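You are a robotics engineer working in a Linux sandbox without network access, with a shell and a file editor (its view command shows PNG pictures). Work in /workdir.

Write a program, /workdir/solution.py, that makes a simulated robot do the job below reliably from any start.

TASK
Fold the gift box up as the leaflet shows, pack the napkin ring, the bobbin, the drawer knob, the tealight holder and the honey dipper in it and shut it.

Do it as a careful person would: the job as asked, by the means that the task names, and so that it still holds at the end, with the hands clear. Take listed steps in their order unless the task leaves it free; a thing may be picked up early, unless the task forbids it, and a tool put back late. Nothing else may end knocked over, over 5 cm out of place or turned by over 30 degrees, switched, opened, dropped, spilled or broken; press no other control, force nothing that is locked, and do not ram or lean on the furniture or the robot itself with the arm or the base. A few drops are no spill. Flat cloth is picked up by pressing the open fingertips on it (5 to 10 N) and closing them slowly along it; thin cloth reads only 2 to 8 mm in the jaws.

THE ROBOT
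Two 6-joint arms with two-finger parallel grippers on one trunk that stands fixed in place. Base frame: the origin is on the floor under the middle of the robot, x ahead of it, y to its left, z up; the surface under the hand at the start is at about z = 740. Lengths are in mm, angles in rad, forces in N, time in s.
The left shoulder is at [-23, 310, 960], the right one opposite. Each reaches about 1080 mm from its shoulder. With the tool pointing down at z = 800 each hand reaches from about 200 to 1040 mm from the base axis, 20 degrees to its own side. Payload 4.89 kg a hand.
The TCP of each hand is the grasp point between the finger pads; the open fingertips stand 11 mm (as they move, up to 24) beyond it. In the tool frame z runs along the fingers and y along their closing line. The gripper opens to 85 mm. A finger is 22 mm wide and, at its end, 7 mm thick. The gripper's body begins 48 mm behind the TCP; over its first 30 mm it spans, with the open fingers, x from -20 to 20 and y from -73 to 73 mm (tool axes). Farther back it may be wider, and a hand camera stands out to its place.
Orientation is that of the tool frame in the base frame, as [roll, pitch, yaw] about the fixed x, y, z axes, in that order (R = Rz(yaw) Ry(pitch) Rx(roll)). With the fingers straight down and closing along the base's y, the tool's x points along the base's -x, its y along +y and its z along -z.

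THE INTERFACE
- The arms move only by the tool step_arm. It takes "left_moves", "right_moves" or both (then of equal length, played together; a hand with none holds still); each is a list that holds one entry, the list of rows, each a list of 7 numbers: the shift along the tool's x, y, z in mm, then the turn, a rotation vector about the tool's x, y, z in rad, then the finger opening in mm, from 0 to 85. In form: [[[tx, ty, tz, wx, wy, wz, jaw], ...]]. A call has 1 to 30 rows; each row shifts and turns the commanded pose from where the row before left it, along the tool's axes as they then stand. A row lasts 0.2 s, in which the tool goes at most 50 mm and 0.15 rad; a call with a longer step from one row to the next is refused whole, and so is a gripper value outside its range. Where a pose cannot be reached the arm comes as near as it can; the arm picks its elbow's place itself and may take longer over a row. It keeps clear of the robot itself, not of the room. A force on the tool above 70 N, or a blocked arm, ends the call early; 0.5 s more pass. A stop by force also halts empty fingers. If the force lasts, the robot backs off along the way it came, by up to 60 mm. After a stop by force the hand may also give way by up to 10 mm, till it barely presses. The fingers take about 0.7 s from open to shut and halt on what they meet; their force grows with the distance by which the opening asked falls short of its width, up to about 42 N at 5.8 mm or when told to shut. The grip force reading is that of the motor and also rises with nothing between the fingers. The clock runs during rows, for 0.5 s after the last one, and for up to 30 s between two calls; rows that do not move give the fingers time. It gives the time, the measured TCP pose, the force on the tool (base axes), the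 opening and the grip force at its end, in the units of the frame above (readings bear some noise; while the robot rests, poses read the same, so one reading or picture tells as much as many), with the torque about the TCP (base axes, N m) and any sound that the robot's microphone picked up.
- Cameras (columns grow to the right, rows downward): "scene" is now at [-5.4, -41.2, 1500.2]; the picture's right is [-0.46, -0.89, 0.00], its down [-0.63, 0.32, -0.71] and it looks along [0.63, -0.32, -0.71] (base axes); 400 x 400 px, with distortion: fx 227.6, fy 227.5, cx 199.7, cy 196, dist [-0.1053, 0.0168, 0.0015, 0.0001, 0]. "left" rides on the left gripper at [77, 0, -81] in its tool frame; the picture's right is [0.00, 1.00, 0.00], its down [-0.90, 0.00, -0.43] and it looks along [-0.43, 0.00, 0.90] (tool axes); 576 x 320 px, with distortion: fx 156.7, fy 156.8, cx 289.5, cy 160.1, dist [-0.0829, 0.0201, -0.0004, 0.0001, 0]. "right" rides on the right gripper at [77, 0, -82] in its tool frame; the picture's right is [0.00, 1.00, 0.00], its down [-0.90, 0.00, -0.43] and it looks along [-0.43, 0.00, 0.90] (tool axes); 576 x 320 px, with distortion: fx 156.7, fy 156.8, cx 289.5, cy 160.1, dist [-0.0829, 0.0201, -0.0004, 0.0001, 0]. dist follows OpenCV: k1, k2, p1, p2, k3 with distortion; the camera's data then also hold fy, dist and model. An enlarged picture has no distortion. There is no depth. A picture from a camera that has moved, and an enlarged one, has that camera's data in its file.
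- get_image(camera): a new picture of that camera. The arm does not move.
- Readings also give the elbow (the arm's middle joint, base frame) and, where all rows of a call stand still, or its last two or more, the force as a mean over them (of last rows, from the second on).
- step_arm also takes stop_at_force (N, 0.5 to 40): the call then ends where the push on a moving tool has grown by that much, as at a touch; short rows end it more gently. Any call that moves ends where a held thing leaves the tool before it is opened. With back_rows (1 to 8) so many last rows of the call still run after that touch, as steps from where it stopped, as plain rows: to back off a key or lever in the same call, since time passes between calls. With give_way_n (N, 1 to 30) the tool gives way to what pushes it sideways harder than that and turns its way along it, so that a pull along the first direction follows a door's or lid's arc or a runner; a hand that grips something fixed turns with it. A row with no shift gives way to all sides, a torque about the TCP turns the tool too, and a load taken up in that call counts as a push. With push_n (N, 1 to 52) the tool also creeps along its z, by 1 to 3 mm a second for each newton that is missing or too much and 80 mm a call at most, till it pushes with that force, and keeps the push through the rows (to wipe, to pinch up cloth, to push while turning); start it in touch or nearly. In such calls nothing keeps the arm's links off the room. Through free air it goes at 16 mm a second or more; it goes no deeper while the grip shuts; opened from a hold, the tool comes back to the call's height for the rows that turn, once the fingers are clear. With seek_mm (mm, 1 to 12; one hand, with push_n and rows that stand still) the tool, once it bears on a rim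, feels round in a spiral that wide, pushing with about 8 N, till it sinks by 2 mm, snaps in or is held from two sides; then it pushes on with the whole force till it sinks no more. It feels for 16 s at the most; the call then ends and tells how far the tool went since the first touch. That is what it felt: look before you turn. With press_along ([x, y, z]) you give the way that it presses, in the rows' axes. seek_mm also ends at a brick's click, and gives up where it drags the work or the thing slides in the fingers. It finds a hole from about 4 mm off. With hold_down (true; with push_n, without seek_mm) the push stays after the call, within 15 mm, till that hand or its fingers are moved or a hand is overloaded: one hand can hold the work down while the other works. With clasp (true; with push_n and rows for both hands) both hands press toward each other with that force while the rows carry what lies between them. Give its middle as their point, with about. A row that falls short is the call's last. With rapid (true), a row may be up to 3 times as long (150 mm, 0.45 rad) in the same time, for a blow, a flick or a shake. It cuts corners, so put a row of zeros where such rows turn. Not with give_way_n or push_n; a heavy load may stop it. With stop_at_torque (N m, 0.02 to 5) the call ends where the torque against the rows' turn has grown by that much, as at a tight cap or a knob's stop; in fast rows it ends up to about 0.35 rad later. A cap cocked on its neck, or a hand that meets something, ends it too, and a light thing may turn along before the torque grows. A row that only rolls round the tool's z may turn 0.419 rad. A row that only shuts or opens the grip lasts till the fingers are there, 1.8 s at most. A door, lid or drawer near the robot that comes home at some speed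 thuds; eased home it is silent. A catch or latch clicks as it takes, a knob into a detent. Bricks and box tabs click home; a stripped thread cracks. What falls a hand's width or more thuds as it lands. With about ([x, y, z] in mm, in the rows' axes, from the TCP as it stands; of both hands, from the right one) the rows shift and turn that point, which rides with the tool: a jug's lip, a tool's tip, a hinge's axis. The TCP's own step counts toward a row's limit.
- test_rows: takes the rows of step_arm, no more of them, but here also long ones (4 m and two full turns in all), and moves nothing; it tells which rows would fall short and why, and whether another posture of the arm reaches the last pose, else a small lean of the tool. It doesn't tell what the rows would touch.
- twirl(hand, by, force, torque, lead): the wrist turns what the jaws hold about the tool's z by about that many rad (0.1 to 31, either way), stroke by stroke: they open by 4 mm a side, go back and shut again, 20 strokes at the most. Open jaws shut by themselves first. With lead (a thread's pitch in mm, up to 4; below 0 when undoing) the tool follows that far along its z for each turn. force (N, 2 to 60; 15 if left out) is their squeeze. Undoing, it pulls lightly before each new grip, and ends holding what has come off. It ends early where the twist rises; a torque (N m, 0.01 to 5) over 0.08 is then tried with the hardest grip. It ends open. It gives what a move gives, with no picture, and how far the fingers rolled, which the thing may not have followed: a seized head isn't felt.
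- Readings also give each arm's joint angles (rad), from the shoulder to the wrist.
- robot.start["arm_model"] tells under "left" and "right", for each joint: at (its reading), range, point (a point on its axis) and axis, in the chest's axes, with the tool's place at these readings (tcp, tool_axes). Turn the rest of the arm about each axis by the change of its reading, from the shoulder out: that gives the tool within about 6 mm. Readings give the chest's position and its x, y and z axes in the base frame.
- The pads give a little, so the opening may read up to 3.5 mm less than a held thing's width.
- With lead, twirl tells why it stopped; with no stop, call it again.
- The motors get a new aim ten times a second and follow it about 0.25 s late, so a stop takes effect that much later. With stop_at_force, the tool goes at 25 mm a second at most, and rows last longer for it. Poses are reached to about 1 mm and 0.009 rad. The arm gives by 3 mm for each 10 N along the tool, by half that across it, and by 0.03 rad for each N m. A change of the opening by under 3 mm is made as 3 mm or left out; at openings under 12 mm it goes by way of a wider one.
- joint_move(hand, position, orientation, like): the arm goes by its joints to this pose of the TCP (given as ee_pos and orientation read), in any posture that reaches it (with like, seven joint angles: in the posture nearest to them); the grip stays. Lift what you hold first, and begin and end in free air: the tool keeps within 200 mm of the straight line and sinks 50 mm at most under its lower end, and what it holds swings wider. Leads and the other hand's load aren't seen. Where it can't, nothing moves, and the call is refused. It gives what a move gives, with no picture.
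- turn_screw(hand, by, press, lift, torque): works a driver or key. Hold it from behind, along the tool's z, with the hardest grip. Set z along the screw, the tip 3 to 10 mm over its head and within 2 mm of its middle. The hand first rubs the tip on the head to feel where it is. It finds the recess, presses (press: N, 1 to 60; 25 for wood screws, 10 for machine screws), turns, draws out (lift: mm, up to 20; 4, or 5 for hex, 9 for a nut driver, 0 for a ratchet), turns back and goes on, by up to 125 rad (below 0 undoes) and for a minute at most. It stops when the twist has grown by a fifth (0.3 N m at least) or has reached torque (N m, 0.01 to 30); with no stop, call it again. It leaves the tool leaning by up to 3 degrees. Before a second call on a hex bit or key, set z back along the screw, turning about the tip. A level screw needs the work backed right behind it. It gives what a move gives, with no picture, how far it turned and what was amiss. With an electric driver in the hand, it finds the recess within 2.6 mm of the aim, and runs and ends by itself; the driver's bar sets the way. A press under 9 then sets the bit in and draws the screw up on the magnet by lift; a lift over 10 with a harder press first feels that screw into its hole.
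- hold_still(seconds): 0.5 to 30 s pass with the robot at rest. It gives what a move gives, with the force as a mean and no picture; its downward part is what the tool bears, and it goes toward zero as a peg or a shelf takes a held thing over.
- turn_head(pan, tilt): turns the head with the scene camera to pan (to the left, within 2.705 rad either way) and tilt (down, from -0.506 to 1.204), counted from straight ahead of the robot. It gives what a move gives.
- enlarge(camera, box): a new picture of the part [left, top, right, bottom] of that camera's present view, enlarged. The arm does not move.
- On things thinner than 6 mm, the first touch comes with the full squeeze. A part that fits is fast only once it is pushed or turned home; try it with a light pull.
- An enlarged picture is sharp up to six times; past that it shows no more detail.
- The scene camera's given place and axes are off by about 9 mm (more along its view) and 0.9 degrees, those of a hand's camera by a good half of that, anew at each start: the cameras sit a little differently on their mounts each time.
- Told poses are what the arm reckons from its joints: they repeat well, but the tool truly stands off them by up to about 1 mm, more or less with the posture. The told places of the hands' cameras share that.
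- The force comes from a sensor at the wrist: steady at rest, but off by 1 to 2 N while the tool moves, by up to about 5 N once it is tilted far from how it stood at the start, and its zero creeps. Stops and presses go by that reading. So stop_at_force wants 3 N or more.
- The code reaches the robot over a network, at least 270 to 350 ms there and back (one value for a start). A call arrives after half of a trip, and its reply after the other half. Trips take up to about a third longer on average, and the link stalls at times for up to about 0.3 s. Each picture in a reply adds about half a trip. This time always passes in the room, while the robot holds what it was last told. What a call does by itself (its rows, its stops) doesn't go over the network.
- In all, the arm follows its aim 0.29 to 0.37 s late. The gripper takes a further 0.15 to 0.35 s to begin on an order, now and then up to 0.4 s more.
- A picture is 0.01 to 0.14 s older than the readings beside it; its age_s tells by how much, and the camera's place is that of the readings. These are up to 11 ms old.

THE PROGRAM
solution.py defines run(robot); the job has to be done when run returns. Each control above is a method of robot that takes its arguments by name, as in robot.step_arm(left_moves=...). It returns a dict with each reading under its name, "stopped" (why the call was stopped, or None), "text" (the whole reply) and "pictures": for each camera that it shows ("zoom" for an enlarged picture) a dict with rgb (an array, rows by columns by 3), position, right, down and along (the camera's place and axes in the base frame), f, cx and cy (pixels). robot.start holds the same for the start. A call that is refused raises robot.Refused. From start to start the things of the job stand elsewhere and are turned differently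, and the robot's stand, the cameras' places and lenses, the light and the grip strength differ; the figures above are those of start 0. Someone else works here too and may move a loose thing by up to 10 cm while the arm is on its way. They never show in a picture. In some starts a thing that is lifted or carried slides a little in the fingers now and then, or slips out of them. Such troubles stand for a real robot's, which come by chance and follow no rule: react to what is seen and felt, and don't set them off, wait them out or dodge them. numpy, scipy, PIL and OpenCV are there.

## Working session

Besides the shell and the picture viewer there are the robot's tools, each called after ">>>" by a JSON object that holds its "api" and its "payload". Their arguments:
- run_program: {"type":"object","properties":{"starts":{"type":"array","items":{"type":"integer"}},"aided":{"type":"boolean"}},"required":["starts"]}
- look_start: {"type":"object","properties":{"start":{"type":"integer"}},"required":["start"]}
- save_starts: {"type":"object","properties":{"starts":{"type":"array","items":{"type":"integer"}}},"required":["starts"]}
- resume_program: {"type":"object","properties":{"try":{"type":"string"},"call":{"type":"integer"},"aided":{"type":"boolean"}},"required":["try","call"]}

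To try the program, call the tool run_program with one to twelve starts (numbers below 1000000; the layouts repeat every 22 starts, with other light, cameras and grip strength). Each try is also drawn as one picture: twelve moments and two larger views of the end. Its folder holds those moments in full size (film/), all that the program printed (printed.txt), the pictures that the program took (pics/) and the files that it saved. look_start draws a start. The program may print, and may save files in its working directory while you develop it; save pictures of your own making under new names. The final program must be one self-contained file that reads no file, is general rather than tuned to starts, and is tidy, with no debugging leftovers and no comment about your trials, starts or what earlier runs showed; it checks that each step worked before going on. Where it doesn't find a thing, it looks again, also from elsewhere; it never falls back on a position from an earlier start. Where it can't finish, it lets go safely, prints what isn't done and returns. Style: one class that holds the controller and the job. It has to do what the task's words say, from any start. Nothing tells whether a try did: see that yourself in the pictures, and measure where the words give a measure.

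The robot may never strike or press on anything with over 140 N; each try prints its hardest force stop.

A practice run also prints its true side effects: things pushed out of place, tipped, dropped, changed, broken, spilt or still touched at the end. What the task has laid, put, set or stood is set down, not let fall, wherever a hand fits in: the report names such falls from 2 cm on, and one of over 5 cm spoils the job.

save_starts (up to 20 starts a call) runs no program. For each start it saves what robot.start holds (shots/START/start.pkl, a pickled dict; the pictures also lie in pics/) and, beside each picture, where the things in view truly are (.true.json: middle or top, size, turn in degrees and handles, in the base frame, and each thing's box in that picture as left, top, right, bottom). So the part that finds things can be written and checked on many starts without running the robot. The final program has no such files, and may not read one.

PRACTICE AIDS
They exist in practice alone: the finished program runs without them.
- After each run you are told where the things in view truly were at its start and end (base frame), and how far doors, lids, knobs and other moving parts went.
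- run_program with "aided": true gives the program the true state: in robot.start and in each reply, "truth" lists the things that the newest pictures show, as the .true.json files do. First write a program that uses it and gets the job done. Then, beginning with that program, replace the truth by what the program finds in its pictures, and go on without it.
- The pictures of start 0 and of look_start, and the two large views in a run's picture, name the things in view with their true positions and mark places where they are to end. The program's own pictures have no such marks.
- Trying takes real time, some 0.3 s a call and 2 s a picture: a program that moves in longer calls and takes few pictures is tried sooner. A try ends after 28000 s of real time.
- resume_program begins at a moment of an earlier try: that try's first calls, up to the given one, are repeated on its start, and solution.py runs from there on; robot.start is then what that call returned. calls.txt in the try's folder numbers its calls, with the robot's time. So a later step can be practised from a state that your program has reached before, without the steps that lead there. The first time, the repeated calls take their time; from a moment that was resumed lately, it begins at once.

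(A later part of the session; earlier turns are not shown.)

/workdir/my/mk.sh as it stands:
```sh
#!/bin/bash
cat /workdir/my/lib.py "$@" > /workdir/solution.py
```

```bash
cd /workdir/src; cat c_fold.py; sed -n 40,90p b_motion.py
```

```text
    # ----- folding -----

    def prise(self, hand, crease, width, axes, push, top=45):
        """Lifts a flat panel by friction on its edge, so that it stays a little way up; returns its crease as felt."""
        point, out, _ = crease
        at = functools.partial(beside, crease, axes)
        self.stroke(hand, (40, at(width + 7, 12)), (8, at(width + 7, 3)))
        on_table = self.overhang(point + width * out) < -5 and self.stroke(hand, (1.5, at(width + 7, -7)), stop_at_force=3)
        floor = self.pose(hand)[0][2] - TIP - point[2] - 1.2 if on_table else -0.8
        self.S('floor %.1f' % floor)
        for _ in range(4):
            short = push / 3
            self.stroke(hand, (10, at(width + 6, floor)), (4, at(width - short, floor)))
            short += np.clip((push - self.force(hand) @ out) / 1.7, -5, 8)
            self.stroke(hand, (3, at(width - short, floor)))
            self.S('push')
            if self.force(hand) @ out < 0.25 * push:    # it is up already and has given way
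                return crease
            error = (self.pose(hand)[0] - crease[0]) @ out - 9 - width
            crease, short = (crease[0] + error * out, out, UP), short + error
            at = functools.partial(beside, crease, axes)
            self.stroke(hand, (20, *[at((width - short) * cos(a), floor + (width - 0.7 * short) * sin(a))
                                     for a in (4, 10, 17, 25, 0.76 * top, top)]))
            self.S('t45')
            lifted = self.force(hand) @ out > 0.25 * push
            self.stroke(hand, (12, at(0.75 * width, 0.6 * width), at(width + 4, 0.3 * width), at(width + 4, 1)))
            self.S('rest')
            if lifted:
                return crease
        raise Trouble("a panel could not be lifted off the table")

    def overhang(self, point):
        """How far a place stands out over the table's front edge."""
        normal, offset = self.edge
        return offset - normal @ (self.origin + self.axes @ point)

    def fold_panel(self, name, top, dwell):
        """Raises a side, a wing or the flap and folds it over to the angle top, from where it springs back."""
        width, push, spots = (48.1, 23, BASE_SPOTS) if "side" in name else (40.3, 28, LID_SPOTS)
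        radius, sweeps = width - 11, [{**self.lid_held_flat(), name: angle} for angle in (self.folds[name], 90, 140)]
        creases = [crease_of(name, along=along) for along in (0, -35, 35)]
        hanging = [crease for crease in creases if self.overhang(crease[0] + width * crease[1]) > 22]
        if hanging:
            def from_below(option):
                crease, axes = option
                start = touching(crease[0] + crease[1] * (width + 16) - 14 * UP, axes, UP - crease[1])
                return [self.clear_of(start), start, *pushing(crease, radius, (60, top - 15), axes)]
            options = [(crease, leaning(heading_of(crease[1]) + swing, 35, spin))
                       for crease, swing, spin in itertools.product(hanging, (0, 30, -30), (180, 0, 90, -90))]
            hand, (crease, axes) = self.set_up(from_below, options, spots, 45, sweeps)
            start = from_below((crease, axes))[1]
            legs = [(35, start), (10, shifted(start, -24 * crease[1])), (8, *pushing(crease, radius, range(0, 90, 11), axes))]
        else:
            def from_above(option):
                start = beside(*option, width + 7, 0)
                return [self.clear_of(start), start, *pushing(option[0], radius, (90, top), option[1])]
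            options = [(crease, tool_axes(-UP, x=way * crease[1])) for crease in creases for way in (1, -1)]
            hand, (crease, axes) = self.set_up(from_above, options, spots, 48, sweeps)
            if self.folds[name] < 30:
                crease = self.prise(hand, crease, width * cos(self.folds[name]), axes, push)
            at = functools.partial(beside, crease, axes)
            legs = [(30, at(width + 4, 1)), (6, *[at(width * cos(a) - 5, width * (sin(a) - 0.3)) for a in (19, 28, 37, 46, 55)]),
                    (8, at(0.3 * width, 0.85 * radius))]
        self.stroke(hand, *legs, (8, *pushing(crease, radius, [*range(90, top, 11), top], axes)))
        self.S('top')
        if dwell:
            self.call("hold_still", seconds=dwell)
        back = pushing(crease, radius, range(top - 20, 50, -20), axes)
        self.stroke(hand, (16, *back), (30, hover(back[-1], 90)))
        self.S('back')
        self.inspect({name: 0.53 * top, **{ear: -42 for ear in PANELS if PANELS[ear][0] == name}}, crease_of(name)[0][1])

    def press_base(self):
        """Brings the base back to the table when it has stayed rocked up."""
        options = list(itertools.product(range(0, 360, 30), (0, 15, 30), (0, 90, -90, 180)))
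        ends = [touching(np.array([0, 20, 12]), leaning(*angles)) for angles in options]
        hand, index = self.choose([[hover(end, 190), end] for end in ends], [tilt / 5 for _, tilt, _ in options])
        self.travel({hand: hover(ends[index], 190), OTHER[hand]: self.resting(OTHER[hand])})
        self.stroke(hand, (30, hover(ends[index], 85)))
        self.lower(hand, ends[index])
        self.S('base pressed')
        self.stroke(hand, (30, hover(ends[index], 190)))

    def fold_ear(self, name, top):
        """Leans the side out so that its ear swings clear of the card below, creases the ear and sets the side square."""
        point, out, _ = crease_of(name)
        corner, inward = np.sign(point) * [96.5, 98, 0], -np.sign(point) * X
        first = int(min(self.folds[name], 0)) - 20

        def swung(option, angle):
            normal = cos(angle) * inward - sin(angle) * out
            lean, high = np.interp(angle, [0, 100, 150], [12, 20, 0]), np.interp(angle, [0, 120], [8, 18])
            slant = turn(Y, -option[1] * np.interp(angle, [100, 150], [1, 0.5]))
            axes = slant @ tool_axes(sin(lean) * normal - cos(lean) * UP, x=option[0] * inward)
            return pushing((corner + high * UP, out, inward), 42, [angle], axes)[0]

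        def poses(option):
            axes = turn(Y, -option[1] / 2) @ tool_axes(-UP, x=option[0] * inward)
            inside = touching(corner - 70 * out + 22 * inward + 30 * UP + option[1] / 8 * X, axes, -inward)
            return [hover(inside), inside, *[swung(option, a) for a in (first, 45, 90, 130, top)]]
        spots = [(x, -np.sign(point[1]) * y) for x in (-40, 0, 40) for y in (0, 35, 70)]
        options = list(itertools.product((1, -1), (0, 12, 22)))    # which way round, and the slant toward the robot
        hand, way = self.set_up(poses, options, spots, 35, [{}, {name: 90}, {name: 140}], lambda option: option[1] / 2.5)
        inside, outside = poses(way)[1:3]
        self.stroke(hand, (30, inside), (7, shifted(inside, -26 * inward)), (20, inside), (45, hover(inside), hover(outside)),
                    (12, outside), (14, *[swung(way, a) for a in (*range(first + 15, top, 18), top)]))
        self.S('top')
        back = [swung(way, a) for a in np.linspace(top - 20, 0.55 * top - 25, 4)]
        away = touching(corner - 28 * out - 20 * inward + 34 * UP, inside[1], inward)
        self.stroke(hand, (20, *back), (45, hover(back[-1]), hover(away)), (35, away), (7, shifted(away, 20.5 * inward)),
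                    (20, away), (45, hover(away)))
        self.S('off')
        self.inspect({name: 0.55 * top, PANELS[name][0]: 90}, 0)

    def fold_front_wall(self):
        """Stands the front wall up, rolls its inner wall down over the ears and clicks its tabs home."""
        crease, flat = crease_of("front wall"), self.folds["wall top"] < 25

        def poses(option):
            axes = tool_axes(-UP, x=option[0] * Y)
            raising = [beside(crease, axes, *place) for place in ((108, 75), (108, 0), (0, 85), (-40, 35), (50, 115))]
            rolling = [astride(crease, option[1], *place, 40, 85) for place in ((52, 80), (48, 30), (34, 23))]
            turning = between(raising[-1], rolling[:1], 100)[2::3]
            return (raising + turning) * flat + rolling + [rolled(crease, option[1], 70), nipping(crease, option[1], 11, 18, -19)]
        hand, (first, way) = self.set_up(poses, list(itertools.product((1, -1), repeat=2)), REAR_SPOTS, 42)
        if flat:
            crease = self.raise_front_wall(hand, crease, tool_axes(-UP, x=first * Y))
        if crease and self.roll_inner_wall(hand, crease, way):
            self.folds.update({"front wall": 90, "wall top": 90, "inner wall": 90, "right front ear": 90, "left front ear": 90})
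        self.inspect({"front wall": self.folds["front wall"]}, 0)

    def raise_front_wall(self, hand, crease, axes):
        """Lifts the front wall by the inner wall's edge, stands it up and bends its top over; returns its crease as felt if that worked."""
        point, out, _ = crease
        if self.folds["front wall"] < 20:
            point = self.prise(hand, (point + 50 * out, out, UP), 51, axes, 21, 41)[0] - 50 * out
        at = functools.partial(beside, (point, out), axes)
        by_edge = [at(95 * cos(a), 95 * sin(a) - np.interp(a, [5, 30, 55], [9, 6, 5])) for a in (5, 8, 11, *range(15, 56, 5))]
        by_face = [at(radius * cos(a), radius * sin(a)) for a, radius in ((62, 90), (70, 90), (79, 89), (88, 88))]
        self.stroke(hand, (8, *by_edge), (10, *by_face)); self.S('up')
        # Pushed close to the wall's top first, the card breaks at the lower of the two creases there.
        self.stroke(hand, (6, at(0, 80), at(-4, 69), at(-14, 63), at(-24, 55.5))); self.S('near')
        self.stroke(hand, (12, at(-10, 66), at(2, 74), at(2, 89)),
                    (6, *[at(2 - 41 * sin(a), 47.8 + 41 * cos(a)) for a in (15, 30, 45, 60, 73, 85)])); self.S('over')
        for back in (3.5, 7, 1):    # the ears must lie flat against the wall, or the inner wall lands on them
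            self.stroke(hand, (2, at(back - 41, 51.4))); self.S('back')
            down = [at(back - 22 - radius * sin(a), 47.8 + radius * cos(a)) for a, radius in ((95, 20), (110, 21), (125, 22), (140, 23), (147, 25))]
            self.stroke(hand, (3, *down), stop_at_force=26)
            bent = self.pose(hand)[0][2] < 45 + TIP
            if bent:
                self.S('down')
                self.call("hold_still", seconds=4)
                break
            self.S('stopped')
        self.stroke(hand, (14, at(-40, 50), at(-20, 70), at(10, 90), at(50, 115))); self.S('off')
        self.folds.update({"front wall": 52, "wall top": 57 if bent else 24, "inner wall": 28})
        return (point - out, out, UP) if bent else None

    def roll_inner_wall(self, hand, crease, way):
        """Takes the front wall between the fingers and rolls the inner wall down; returns whether its tabs clicked home."""
        at, nip = functools.partial(astride, crease, way), functools.partial(nipping, crease, way)
        clicks = self.clicks
        self.stroke(hand, (25, at(52, 80, 40, 85), at(48, 30, 40, 85)),
                    (8, *[at(*place, 40, 85) for place in ((34, 23), (24, 26), (12, 33), (1, 38))]),
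                    (4, at(1, 42, 40, 72), at(1, 42, 40, 60), at(1, 40, 40, 55)))
        self.S('on')
        self.stroke(hand, (4, *[rolled(crease, way, a) for a in range(70, 151, 8)]))
        self.S('rolled')
        self.call("hold_still", seconds=2)
        nips = [nip(inside, 18, -15) for inside in (22, 18, 14, 11)]
        self.stroke(hand, (4, *nips, *[(*nips[-1][:2], 0)] * 3)); self.S('nipped')
        for high, lean in itertools.product((22.5, 22.5, 18, 18), (-4, -19)):    # rocking walks the tabs over the base into their slots
            if self.clicks - clicks < 2:
                self.stroke(hand, (1.5, *[(*nip(7.5, high + 0.15 * lean, lean)[:2], 0)] * 2)); self.S('rock %d' % lean)
        wide = (*nip(8, 20, 0)[:2], 30)
        if self.clicks == clicks:
            self.stroke(hand, (5, *[rolled(crease, way, a) for a in range(150, 69, -16)], at(1, 42, 40, 85)),
                        (12, at(24, 26, 40, 85), at(48, 30, 40, 85), at(52, 80, 40, 85)))
            self.folds["inner wall"] = 50
            return False
        top = touching(crease[0] + [0, 4.2, 48.5], wide[1])
        self.stroke(hand, (4, *[(*self.aimed(hand)[:2], 30)] * 3, wide)); self.S('open')
        self.stroke(hand, (25, hover(wide, 66), *[hover(top, 66)] * 4), (8, shifted(top, 4 * UP)), (2, shifted(top, -11 * UP)))
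        self.S('pressed')
        self.stroke(hand, (15, hover(top, 90)))
        self.S('off')
        return True

    def free_wings(self):
        """The lid's wings that the fingers can get around, since they are off the table or stand out over its edge."""
        return [name for name in ("right lid wing", "left lid wing") if self.folds[name] > 60 or self.folds["back wall"] + self.folds["lid"] > 10
                or self.overhang(crease_of(name)[0] + 40 * crease_of(name)[1]) > 28]

    def raise_lid(self, top, dwell):
        """Takes the lid by a wing and stands it up, which creases the back wall, and eases it back to where it rests."""
        def pinch(option, angle, jaw, back=0):
            name, way, along, slant, swivel = option
            side, begun = np.sign(PANELS[name][1][0]), min(1, abs(angle - first) / 35)
            bent = self.folds["lid"] + begun * (6 - self.folds["lid"])
            rotation, shift = panel_frames({name: max(self.folds[name], 45), "back wall": angle - bent, "lid": bent})[name]
            axes = rotation @ turn(UP, side * (slant + swivel * begun)) @ tool_axes(-side * X, y=way * UP)
            return rotation @ [side * 117, along, CARD / 2] + shift - (8 + back) * axes[:, 2], axes, jaw

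        def poses(option):
            return [pinch(option, first, wide, 60), *[pinch(option, a, 30) for a in np.linspace(first, top, 6)], pinch(option, 46, wide, 60)]
        first, flat = self.folds["back wall"] + self.folds["lid"], self.folds["left lid wing"] < 60
        wide = 80 if flat else 30
        options = list(itertools.product(self.free_wings(), (1, -1), (225, 285), (-10, 0, 15, 30, 45), (0, 28)))
        sweeps = [{}] + [{"back wall": 0.85 * angle, "lid": 0.15 * angle} for angle in np.linspace(40, top + 10, 7)]
        hand, option = self.set_up(poses, options, FRONT_SPOTS, 25, sweeps, lambda option: abs(option[3]) / 15 + option[4] / 6)
        self.S('option %s' % (option,))
        at = functools.partial(pinch, option)
        self.stroke(hand, (20, *[at(first, jaw, -0.3 * min(jaw, 60) * flat) for jaw in np.linspace(wide, 0, 7)], at(first, 0))); self.S('pinched')
        self.stroke(hand, (30, *[at(a, 0) for a in (first + 4, *np.arange(first + 10, top - 6, 8), top - 6, top)])); self.S('up!')
        self.call("hold_still", seconds=dwell)
        self.stroke(hand, (30, *[at(a, 0) for a in range(top - 8, 45, -8)], at(46, wide), at(46, wide), at(46, wide, 60))); self.S('off')
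        self.folds[option[0]] = max(self.folds[option[0]], 22)
        self.inspect({"back wall": 33}, 100)

    def shut_lid(self):
        """One hand brings the lid over and backs the box; the other tucks the flap in and presses the lid home."""
        def behind(option, angle, radius):
            spin, swing = option
            tilt, steep = np.interp(angle, [60, 130], [45, 30]), max(angle, 45)
            across = upward(180 - tilt)
            axes = turn(across, swing) @ leaning(90, tilt, spin)
            point = crease_of("back wall")[0] + 47.9 * upward(min(angle, 90)) + 193 * upward(angle) + 1.5 * upward(angle - 90)
            thick = 7 * np.clip(0.5 + 3 * across @ upward(steep + 90), 0, 1)
            return point - (193 - radius) * upward(steep) - (40 + thick) * across - tip_length(80) * axes[:, 2], axes, 80

        def upward(angle):
            return cos(angle) * Y + sin(angle) * UP

        def tucking(axes, lid, angle, further=0):
            return shifted(pushing(crease_of("lid flap", {"back wall": 90, "lid": lid}), 100 - lid, [angle], axes)[0], further * Y)

        def backing(axes):
            return touching(np.array([0, -104, 40]), axes, Y)

        def pressing(axes, y, z):
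            return touching(np.array([0, y, z]), axes)
        self.let_go()
        backs = list(itertools.product((90, -90), (0, 20, -20, 35, -35)))
        fronts = [turn(Y, swing) @ leaning(270, 30, spin) for spin, swing in itertools.product((0, 180), (0, 20, -20, 35, -35))]
        back_ways = [[shifted(behind(option, 24, 165), 60 * Y + 90 * UP), shifted(behind(option, 24, 165), 60 * Y),
                      *[behind(option, *step) for step in ((24, 165), (60, 165), (105, 165), (108, 65), (164, 69))]] for option in backs]
        front_ways = [[hover(backing(axes), 90), backing(axes), tucking(axes, 70, 50), pressing(axes, -75, 50)] for axes in fronts]
        scores = []
        for hand in HANDS:
            for a, b in itertools.product(self.workable(hand, back_ways), self.workable(OTHER[hand], front_ways)):
                room = min(a[2], b[2], gaps(a[1][:, None], RADII, b[1][None], RADII).min())
                swing = abs(backs[a[0]][1]) + 100 * abs(fronts[b[0]][0, 2])
                scores += [(min(room, 24) - 0.2 * swing - a[3] - b[3], hand, a[0], b[0])] * int(room > 0)
        if not scores:
            raise Trouble("the two hands find no room to shut the lid")
        _, hand, back, front = max(scores)
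        self.S('shut %s' % ((hand, backs[back], front, max(scores)[0]),))
        self.travel({hand: back_ways[back][0], OTHER[hand]: front_ways[front][0]})
        self.check_place()
        other, axes, at = OTHER[hand], fronts[front], functools.partial(behind, backs[back])
        self.stroke(other, (30, backing(axes)))
        self.stroke(hand, (25, *back_ways[back][1:3], *[at(a, 165) for a in range(33, 106, 9)]),
                    (14, *[at(*step) for step in ((108, 65), (117, 65), (126, 65), (135, 66), (145, 67), (155, 68), (161, 69))]))
        self.folds.update({"back wall": 84, "lid": 60})
        before = shifted(tucking(axes, 70, 20), 18 * UP - 22 * Y)
        self.stroke(other, (20, shifted(backing(axes), -35 * Y), before))
        for further in (7, 10, 13):    # the box and both hands give a little as the flap is pushed in
            self.stroke(hand, (6, at(161, 69)))
            self.S('over')
            self.stroke(other, (15, *[tucking(axes, 70, a) for a in (20, 50)]),
                        (6, *[tucking(axes, 70, a, further * (a - 50) / 56) for a in (65, 80, 92, 100, 106)]))
            self.S('tucked')
            lids = (72, 74, 76, 78, 80, 82, 83, 85, 87, 87)    # the finger eases off only once the flap's edge is well inside
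            self.play({hand: [at(93 + lid, 69) for lid in lids],
                       other: [tucking(axes, min(lid, 81), 106, np.interp(lid, [83, 87], [further, -1])) for lid in lids]})
            self.S('in %.1f' % (self.pose(hand)[0][2] - at(180, 69)[0][2]))
            self.stroke(other, (8, shifted(self.aimed(other), -24 * Y)), (25, pressing(axes, -130, 100), pressing(axes, -72, 100)))
            self.S('left')
            self.stroke(other, (5, pressing(axes, -72, 49)), stop_at_force=18)
            self.S('home')
            if contact(self.pose(other))[2] + self.force(other)[2] / 4 < 52.8:    # a flap that lies on the wall holds the lid higher
                break
            self.stroke(other, (20, pressing(axes, -72, 150), before))
        else:
            raise Trouble("the flap does not go in behind the front wall")
        self.play({h: between(self.aimed(h), [shifted(self.aimed(h), 60 * UP)], 12) for h in HANDS})
        self.S('up')
        self.folds["back wall"] = 88
        self.inspect({"lid": 92, "lid flap": 86}, 0, X - 0.8 * UP)
    def pose(self, hand):
        return self.to_box(self.base_pose(hand))

    def aimed(self, hand):
        return self.to_box(self.aim[hand])

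    def force(self, hand):
        return self.reading[hand + "_wrist_force"] @ self.axes

    def joints(self, hand, poses=None):
        return joints_for(hand, [self.to_base(pose) for pose in poses or [self.pose(hand)]])

    def resync(self, hand):
        self.aim[hand] = (*self.base_pose(hand)[:2], self.aim[hand][2])

    def call(self, control, **arguments):
        reply = getattr(self.robot, control)(**arguments)
        if "left_ee_pos" in reply:
            self.reading = reply
            for hand in HANDS:    # rows are relative, so the aim must follow a hand that is off its course without a load
                if np.linalg.norm(self.base_pose(hand)[0] - self.aim[hand][0]) > 6 > np.linalg.norm(self.force(hand)):
                    if hand != self.holder and 'push_n' not in arguments and not reply.get('stopped'): self.S('ADRIFT %s %s' % (hand, self.pose(hand)[0] - self.aimed(hand)[0]))
                    self.resync(hand)
        self.clicks += reply["text"].count("click")
        return reply

    def play(self, paths, **options):
        """Sends one row for each pose of each hand's path; returns why the robot stopped, if it did."""
        length = max(map(len, paths.values()))
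        paths = {hand: path + path[-1:] * (length - len(path)) for hand, path in paths.items()}
        if self.holder in paths:
            self.holder = None
        first = 0
        while first < length:
            moves = {}
            for hand, path in paths.items():
                rows = []
                for pose in map(self.to_base, path[first:first + 30]):
                    place, axes, _ = self.aim[hand]
                    twist = Rotation.from_matrix(axes.T @ pose[1]).as_rotvec()
                    rows.append([float(v) for v in (*(pose[0] - place) @ axes, *twist, pose[2])])
                    self.aim[hand] = pose
                moves[hand + "_moves"] = [rows]
            reply = self.call("step_arm", **moves, **options)
            stop = reply["stopped"] or ""
            short = re.search(r"row (\d+): [^;]*; short by ([\d.]+) mm and ([\d.]+) rad", reply["text"])
            if not stop and not short:
                first += 30
                continue
            for hand in paths:
                self.resync(hand)
```

```bash
cd /workdir/src; cat a_head.py; cat ed.py mk.sh; which black autopep8 yapf ruff flake8 pyflakes pycodestyle; python3 -m pyflakes --version
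```

```text
"""Folds a mailer box from its flat blank, packs five wooden things in it and shuts it.

Lengths are in mm. The box's frame has its origin under the middle of the base, x toward the right
side (away from the robot), y toward the lid and z up. A pose is (TCP, tool axes, opening).
"""
import contextlib
import functools
import itertools
import re

import cv2
import numpy as np
from scipy.optimize import linear_sum_assignment
from scipy.spatial.transform import Rotation

HANDS = ("left", "right")
OTHER = {"left": "right", "right": "left"}
SIDE = {"left": -1, "right": 1}
X, Y, UP = np.eye(3)
JOINT_LOW = np.array([-2.967, -1.658, 0.035, -1.152, 0.3, -3.054])
JOINT_HIGH = np.array([2.967, 1.955, 2.77, 4.765, 2.85, 3.054])
TIP = 23.8      # from the TCP to the end of the shut fingers
CARD = 3.0
TABLE = 740.0
CAMERA, SIGHT = np.array([77, 0, -81]), np.array([-0.1, 0, 0.995])    # a hand's camera and the middle of its clear view
FRAMING = {"left": [60, 0, 516, 253], "right": [60, 0, 516, 253], "scene": [20, 20, 380, 380]}
# The views of the flat blank for each hand: where along it, from how far, which way, and the way of the picture's width.
SURVEY = ((90, 400, (0, 0, -1), (0, 1, 0)), (-120, 330, (0, 0, -1), (0, -1, 0)), (100, 230, (0.5, 0, -1), (0, -1, 0)))
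# Where to look for the things: from the workplace inward and along the table's edge.
SEARCH = ((100, -330), (0, 0), (220, -330), (0, -450), (0, 330), (250, 0), (-100, -330))


def mirrored(outline):
    return [(-x, y) for x, y in outline]


def symmetric(half):
    return half + mirrored(half)[::-1]


# The blank: for each panel its parent, a point of its crease, the way it lies from there, and its outline.
FRONT_EAR = [(100.2, -98), (100.2, -158.3), (132.6, -158.3), (142.7, -139), (142.7, -98)]
BACK_EAR = [(100.2, 98), (100.2, 154), (132.6, 154), (142.7, 134.5), (142.7, 98)]
WALL = [(96.5, -98), (144.6, -98), (144.6, 98), (96.5, 98)]
WING = [(92, 156), (107, 162.5), (121, 177), (132.2, 199.5), (132.2, 321.5), (92, 336.5)]
PANELS = {
    "base": (None, (0, 101.7), (0, -1), symmetric([(96.5, -101.7), (96.5, 101.7)])),
    "right side": ("base", (96.5, 0), (1, 0), WALL),
    "left side": ("base", (-96.5, 0), (-1, 0), mirrored(WALL)),
    "right front ear": ("right side", (120, -98), (0, -1), FRONT_EAR),
    "left front ear": ("left side", (-120, -98), (0, -1), mirrored(FRONT_EAR)),
    "right back ear": ("right side", (120, 98), (0, 1), BACK_EAR),
    "left back ear": ("left side", (-120, 98), (0, 1), mirrored(BACK_EAR)),
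    "front wall": ("base", (0, -101.7), (0, -1), symmetric([(96.5, -101.7), (96.5, -149.5)])),
    "wall top": ("front wall", (0, -149.5), (0, -1), symmetric([(93.5, -149.5), (93.5, -156.2)])),
    "inner wall": ("wall top", (0, -156.2), (0, -1), symmetric([(93.5, -156.2), (91.4, -202.8)])),
    "back wall": ("base", (0, 101.7), (0, 1), symmetric([(96.5, 101.7), (96.5, 149.6)])),
    "lid": ("back wall", (0, 149.6), (0, 1), symmetric([(92, 149.6), (92, 342.6)])),
    "right lid wing": ("lid", (92, 250), (1, 0), WING),
    "left lid wing": ("lid", (-92, 250), (-1, 0), mirrored(WING)),
    "lid flap": ("lid", (0, 342.6), (0, 1), symmetric([(87, 342.6), (76.5, 383)])),
}
# The folds in their order: how far each is bent, for how many seconds, and the least angle at which it has to come to rest.
FOLDS = {"right side": (176, 10, 82), "left side": (176, 10, 82), "right front ear": (145, 0, 55), "left front ear": (145, 0, 55),
         "right back ear": (162, 0, 55), "left back ear": (162, 0, 55), "front wall": (140, 4, 82), "back wall": (94, 3, 27),
         "right lid wing": (180, 1, 90), "lid flap": (135, 0, 52), "left lid wing": (180, 1, 90)}
# The things to pack, in that order: length, width, brightness and warmth of colour, and the place for each in the box.
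THINGS = {"honey dipper": (123, 23, 310, 0.19), "tealight holder": (55, 55, 350, 0.18), "napkin ring": (44, 44, 235, 0.26),
          "bobbin": (33, 33, 450, 0.11), "drawer knob": (34, 34, 215, 0.12)}
SLOTS = {"honey dipper": (0, 64), "tealight holder": (-42, 10), "napkin ring": (42, 12), "bobbin": (-28, -46), "drawer knob": (36, -44)}
# Pivots along the blank, each with the point of its right edge to push on while that is flat and once it is raised.
SWINGS = {286: ((142.7, -120), (102, -75)), 360: ((144.6, -60), (102, -60)), -100: ((132.2, 300), (97, 300))}
# Where the holding hand may press, by the part of the box.
BASE_SPOTS = list(itertools.product((-50, -20, 20, 50), (-70, -25, 25, 70)))
REAR_SPOTS = list(itertools.product((-40, 0, 40), (20, 50, 75)))
FRONT_SPOTS = list(itertools.product((-40, 0, 40), (-45, -15)))
LID_SPOTS = list(itertools.product((-50, -20, 20, 50), (185, 225, 265, 305)))


class Trouble(Exception):
    """A step could not be done."""


class Astray(Trouble):
    """The box does not seem to be where it was."""


class OutOfReach(Trouble):
    """A hand fell short of its place."""


def unit(v):
    v = np.asarray(v, float)
    return v / np.linalg.norm(v, axis=-1, keepdims=True)


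def sin(degrees):
    return np.sin(np.radians(degrees))


def cos(degrees):
    return np.cos(np.radians(degrees))


def level(heading):
    return np.array([cos(heading), sin(heading), 0])


def heading_of(v):
    return np.degrees(np.arctan2(v[1], v[0]))


def wrapped(degrees):
    return (degrees + 180) % 360 - 180


def turn(axis, degrees):
    return Rotation.from_rotvec(np.asarray(axis, float) * np.radians(degrees)).as_matrix()


def tool_axes(z, x=None, y=None):
    """Tool axes with the fingers along z, and x or y as near as can be to the one given."""
    z = unit(z)
    x = unit(np.cross(y, z)) if x is None else unit(x - z * (x @ z))
    return np.column_stack([x, np.cross(z, x), z])


def leaning(heading, tilt, spin=0):
    """Tool axes for a hand that leans toward a heading; at spin 0 its camera is on top."""
    toward = level(heading)
    return tool_axes(-cos(tilt) * UP - sin(tilt) * toward, x=sin(tilt) * UP - cos(tilt) * toward) @ turn(UP, spin)


def tip_length(jaw):
    return np.interp(jaw, [0, 20, 40, 60, 72, 85], [TIP, 24.1, 22.7, 18.9, 15.5, 10.8])


def touching(point, axes, way=-UP):
    """The pose in which the shut fingers' foremost edge, seen along way, is at the point."""
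    corner = axes @ (np.clip(5 * way @ axes, -1, 1) * [11, 7, 0] + [0, 0, TIP])
    return point - corner, axes, 0


def contact(pose):
    """Where shut fingers in this pose touch a level face."""
    return 2 * pose[0] - touching(pose[0], pose[1])[0]


def shifted(pose, shift):
    return (pose[0] + shift, *pose[1:])


def hover(pose, height=75):
    """The pose lifted until the fingertips are that high over the table."""
    place, axes, jaw = pose
    tip = place[2] + tip_length(jaw) * axes[2, 2] - 11 * abs(axes[2, 0]) - (7 + jaw / 2) * abs(axes[2, 1])
    return shifted(pose, max(0, height - tip) * UP)


def with_lid(pose, angle):
    """A pose over the flat lid, moved along with the point under it as the lid rises by that angle."""
    return shifted(pose, max(0, contact(pose)[1] - 101.7) * (sin(angle) * UP + (cos(angle) - 1) * Y))


def crease_of(name, folds=None, along=0):
    """A point of a panel's crease, the way the panel lies when unfolded and the way it folds to."""
    parent, point, way, _ = PANELS[name]
    rotation, shift = panel_frames(folds or {})[parent]
    point = np.array([*point + along * np.abs(way[::-1]), CARD / 2])
    return rotation @ point + shift, rotation @ [*way, 0], rotation @ UP


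def pushing(crease, radius, angles, axes):
    """Poses in which shut fingers bear on a panel's outer face as it stands at these angles."""
    point, out, up = crease
    normals = [cos(a) * up - sin(a) * out for a in angles]
    return [touching(point + radius * (cos(a) * out + sin(a) * up) - CARD / 2 * normal, axes, normal)
            for a, normal in zip(angles, normals)]


def beside(crease, axes, far, high):
    """The pose of upright shut fingers whose inner lower edge is so far out from a crease and so high."""
    return crease[0] + crease[1] * (far + 11) + UP * (high + TIP), axes, 0


def astride(crease, way, far, high, lean, jaw):
    """The pose in which the outer fingertip is so far out from the front wall's crease and so high."""
    point, out, _ = crease
    across, along = UP * sin(lean) - out * cos(lean), -out * sin(lean) - UP * cos(lean)
    return point + out * far + UP * high + across * jaw / 2 - along * tip_length(jaw), tool_axes(along, y=way * across), jaw


def nipping(crease, way, inside, high, lean):
    """The pose in which the outer finger holds the front wall upright and the inner fingertip is at that place."""
    jaw = (inside + 1) / cos(lean) if lean > 0 else (inside + 1) * cos(lean) + (high - 48.5) * sin(lean)
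    return astride(crease, way, jaw * cos(lean) - inside, high - jaw * sin(lean), lean, jaw)


def rolled(crease, way, angle):
    """The nipping pose in which the inner wall is rolled over by that angle."""
    inside, high = 6.7 + 36 * sin(angle) - 1.5 * cos(angle), 48.5 + 36 * cos(angle) + 1.5 * sin(angle)
    return nipping(crease, way, inside, high, np.interp(angle, [70, 150], [40, -10]))


def between(start, poses, step):
    """The poses with others between them, so that no row is longer than step."""
    path = []
    for pose in poses:
        twist = Rotation.from_matrix(start[1].T @ pose[1]).as_rotvec()
        rows = max(1, int(np.ceil(max(np.linalg.norm(pose[0] - start[0]) / step, np.linalg.norm(twist) / 0.14))))
        for k in np.arange(1, rows + 1) / rows:
            path.append((start[0] + k * (pose[0] - start[0]), start[1] @ Rotation.from_rotvec(k * twist).as_matrix(), pose[2]))
        start = pose
    return path


def panel_frames(folds):
    """For each panel the turn and shift that take it from the flat blank to its place in the box's frame."""
    frames = {None: (np.eye(3), np.zeros(3))}
    for name, (parent, crease, way, _) in PANELS.items():
        rotation, shift = frames[parent]
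        own = turn([way[1], -way[0], 0], folds.get(name, 0))
        crease = np.array([*crease, CARD / 2])
        frames[name] = rotation @ own, shift + rotation @ (crease - own @ crease)
    return frames


def outline_of(name, frames, height=CARD / 2):
    rotation, shift = frames[name]
    return np.array([(x, y, height) for x, y in PANELS[name][3]]) @ rotation.T + shift


def shoulder(hand):
    return np.array([60.0, -420.0 * SIDE[hand], 960.0])


def joints_for(hand, poses):
    """Joint angles with the elbow up for each pose; NaN where it is out of reach."""
    side = SIDE[hand]
    place, axes = np.array([p[0] for p in poses]), np.array([p[1] for p in poses])
    along = axes[:, :, 2]
    wrist = place - 242 * along - shoulder(hand)
    with np.errstate(invalid="ignore"):
        pan = np.arctan2(wrist[:, 1], wrist[:, 0]) - np.arcsin(134 * side / np.hypot(wrist[:, 0], wrist[:, 1]))
        out = np.outer(np.cos(pan), X) + np.outer(np.sin(pan), Y)
        across = np.cross(UP, out)
        link = unit(np.cross(along, across))
        far, high = ((wrist - 100 * link) * out).sum(1), (wrist - 100 * link)[:, 2]
        elbow = np.arccos((far ** 2 + high ** 2 - 425 ** 2 - 392 ** 2) / (2 * 425 * 392))
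    lift = np.arctan2(far, high) - np.arctan2(392 * np.sin(elbow), 425 + 392 * np.cos(elbow))
    pitch = (lift + elbow + np.arctan2(link[:, 2], (link * out).sum(1)) + 1.3) % (2 * np.pi) - 1.3
    yaw = np.arccos(np.clip(side * (along * across).sum(1), -1, 1))
    roll = side * np.arctan2((link * axes[:, :, 1]).sum(1), -(link * axes[:, :, 0]).sum(1))
    return np.column_stack([side * pan, lift, elbow, pitch, yaw, roll])


RADII = np.array([60, 50, 55, 38, 40, 40, 40, 40, 27, 24, 19, 16, 16, 11, 11], float)
SLACK = np.repeat([10, -8], [5, 10])    # added to the radii against a moving panel, which may swing wider than planned
FINGERS = 13    # where the fingers begin among an arm's capsules


def arm_shape(hand, q, jaw=0):
    """TCP, tool axes and the ends of the capsules that enclose the arm, for each row of joint angles."""
    side, q = SIDE[hand], np.atleast_2d(q)[:, :, None]
    out = np.cos(side * q[:, 0]) * X + np.sin(side * q[:, 0]) * Y
    across = side * np.cross(UP, out)
    upper, fore = (np.sin(a) * out + np.cos(a) * UP for a in (q[:, 1], q[:, 1] + q[:, 2]))
    pitch = q[:, 3] - q[:, 1] - q[:, 2]
    link = np.cos(pitch) * out + np.sin(pitch) * UP
    z = np.cos(q[:, 4]) * across + np.sin(q[:, 4]) * (np.sin(pitch) * out - np.cos(pitch) * UP)
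    x = side * np.cross(link, z) * np.sin(q[:, 5]) - link * np.cos(q[:, 5])
    y = np.cross(z, x)
    root = shoulder(hand) + 138 * across
    elbow = root - 131 * across + 425 * upper
    first = elbow + 392 * fore
    second = first + 127 * across
    wrist = second + 100 * link
    tcp = wrist + 242 * z
    half, tip = np.reshape(jaw, (-1, 1)) / 2, np.reshape(tip_length(jaw), (-1, 1))

    def at(a, b, c):
        return tcp + a * x + b * y + c * z
    ends = [(root - 100 * across, root + 20 * across), (root, root + 400 * upper),
            (elbow + 20 * across, elbow + 140 * across), (elbow, first), (first - 20 * across, second),
            (second - 10 * link, wrist + 10 * link), (wrist - 20 * z, wrist + 100 * z),
            (at(0, 0, -142), at(0, 0, -88)), (at(45, 0, -108), at(81, 0, -99)),
            (at(-38, -12, -106), at(-38, 12, -106)), (at(0, -47, -66), at(0, 47, -66))]
    ends += [(at(0, k * (half + 14), tip - 47), at(0, k * (48 + half / 4), -62)) for k in (-1, 1)]
    ends += [(at(0, k * (half + 1), tip - 10), at(0, k * (half + 6), tip - 40)) for k in (-1, 1)]
    return tcp, np.stack([x, y, z], -1), np.array(ends).transpose(2, 0, 1, 3)


def gaps(ends, radii, others, other_radii):
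    """Least gap between two sets of capsules, (..., n, 2, 3) and (..., m, 2, 3)."""
    a, b = ends[..., :, None, :, :], others[..., None, :, :, :]
    u, v, w = a[..., 1, :] - a[..., 0, :], b[..., 1, :] - b[..., 0, :], a[..., 0, :] - b[..., 0, :]
    uu, vv, uv, uw, vw = (np.einsum("...i,...i", p, q) for p, q in ((u, u), (v, v), (u, v), (u, w), (v, w)))
    s = np.clip((uv * vw - uw * vv) / (uu * vv - uv * uv + 1e-3), 0, 1)
    t = np.clip((uv * s + vw) / (vv + 1e-6), 0, 1)
    s = np.clip((uv * t - uw) / (uu + 1e-6), 0, 1)
    apart = np.linalg.norm(w + u * s[..., None] - v * t[..., None], axis=-1)
    return (apart - radii[:, None] - other_radii).min((-1, -2))




def joint_course(hand, stops):
    """Joint angles, row by row, through joint-space stops, easing in and out of each leg."""
    rows = []
    for a, b in zip(stops, stops[1:]):
        tcp, axes, _ = arm_shape(hand, np.linspace(a, b, 9))
        twist = Rotation.from_matrix(axes[:-1].transpose(0, 2, 1) @ axes[1:]).magnitude().max()
        span = 8 * max(np.linalg.norm(np.diff(tcp, axis=0), axis=1).max() / 100, twist / 0.42)
        count = int(np.ceil(max(1.25 * span, np.sqrt(4 * span), 1)))
        speed = np.minimum(1, 5 * np.minimum(np.arange(count) + 0.5, np.arange(count)[::-1] + 0.5) / count)
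        rows += list(a + np.outer(np.cumsum(speed) / speed.sum(), b - a))
    return np.array(rows)


LOOKING = [leaning(*angles) for angles in itertools.product(range(0, 360, 30), (0, 15, 30, 45, 60), range(0, 360, 45))]
HOLDING = [leaning(*angles) for angles in itertools.product(range(0, 360, 20), (25, 35, 45), (0, 35, -35, 90, -90, 180))]


def sub(f,a,b,n=1):
    s=open(f).read(); assert s.count(a)>=1,(f,a); open(f,'w').write(s.replace(a,b) if n==0 else s.replace(a,b,n))
def between(f,a,b,new):
    s=open(f).read(); i=s.index(a); j=s.index(b,i) if b else len(s); open(f,'w').write(s[:i]+new+s[j:])
#!/bin/bash
cd /workdir/src; cat a_head.py a_see.py b_motion.py $(ls c_*.py d_*.py e_*.py 2>/dev/null) dev.py "$@" > /workdir/solution.py; python3 -m py_compile /workdir/solution.pywhich: no black in (/usr/local/sbin:/usr/local/bin:/usr/sbin:/usr/bin:/sbin:/bin)
which: no autopep8 in (/usr/local/sbin:/usr/local/bin:/usr/sbin:/usr/bin:/sbin:/bin)
which: no yapf in (/usr/local/sbin:/usr/local/bin:/usr/sbin:/usr/bin:/sbin:/bin)
which: no ruff in (/usr/local/sbin:/usr/local/bin:/usr/sbin:/usr/bin:/sbin:/bin)
which: no flake8 in (/usr/local/sbin:/usr/local/bin:/usr/sbin:/usr/bin:/sbin:/bin)
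which: no pyflakes in (/usr/local/sbin:/usr/local/bin:/usr/sbin:/usr/bin:/sbin:/bin)
which: no pycodestyle in (/usr/local/sbin:/usr/local/bin:/usr/sbin:/usr/bin:/sbin:/bin)
python3.13: No module named pyflakes
```

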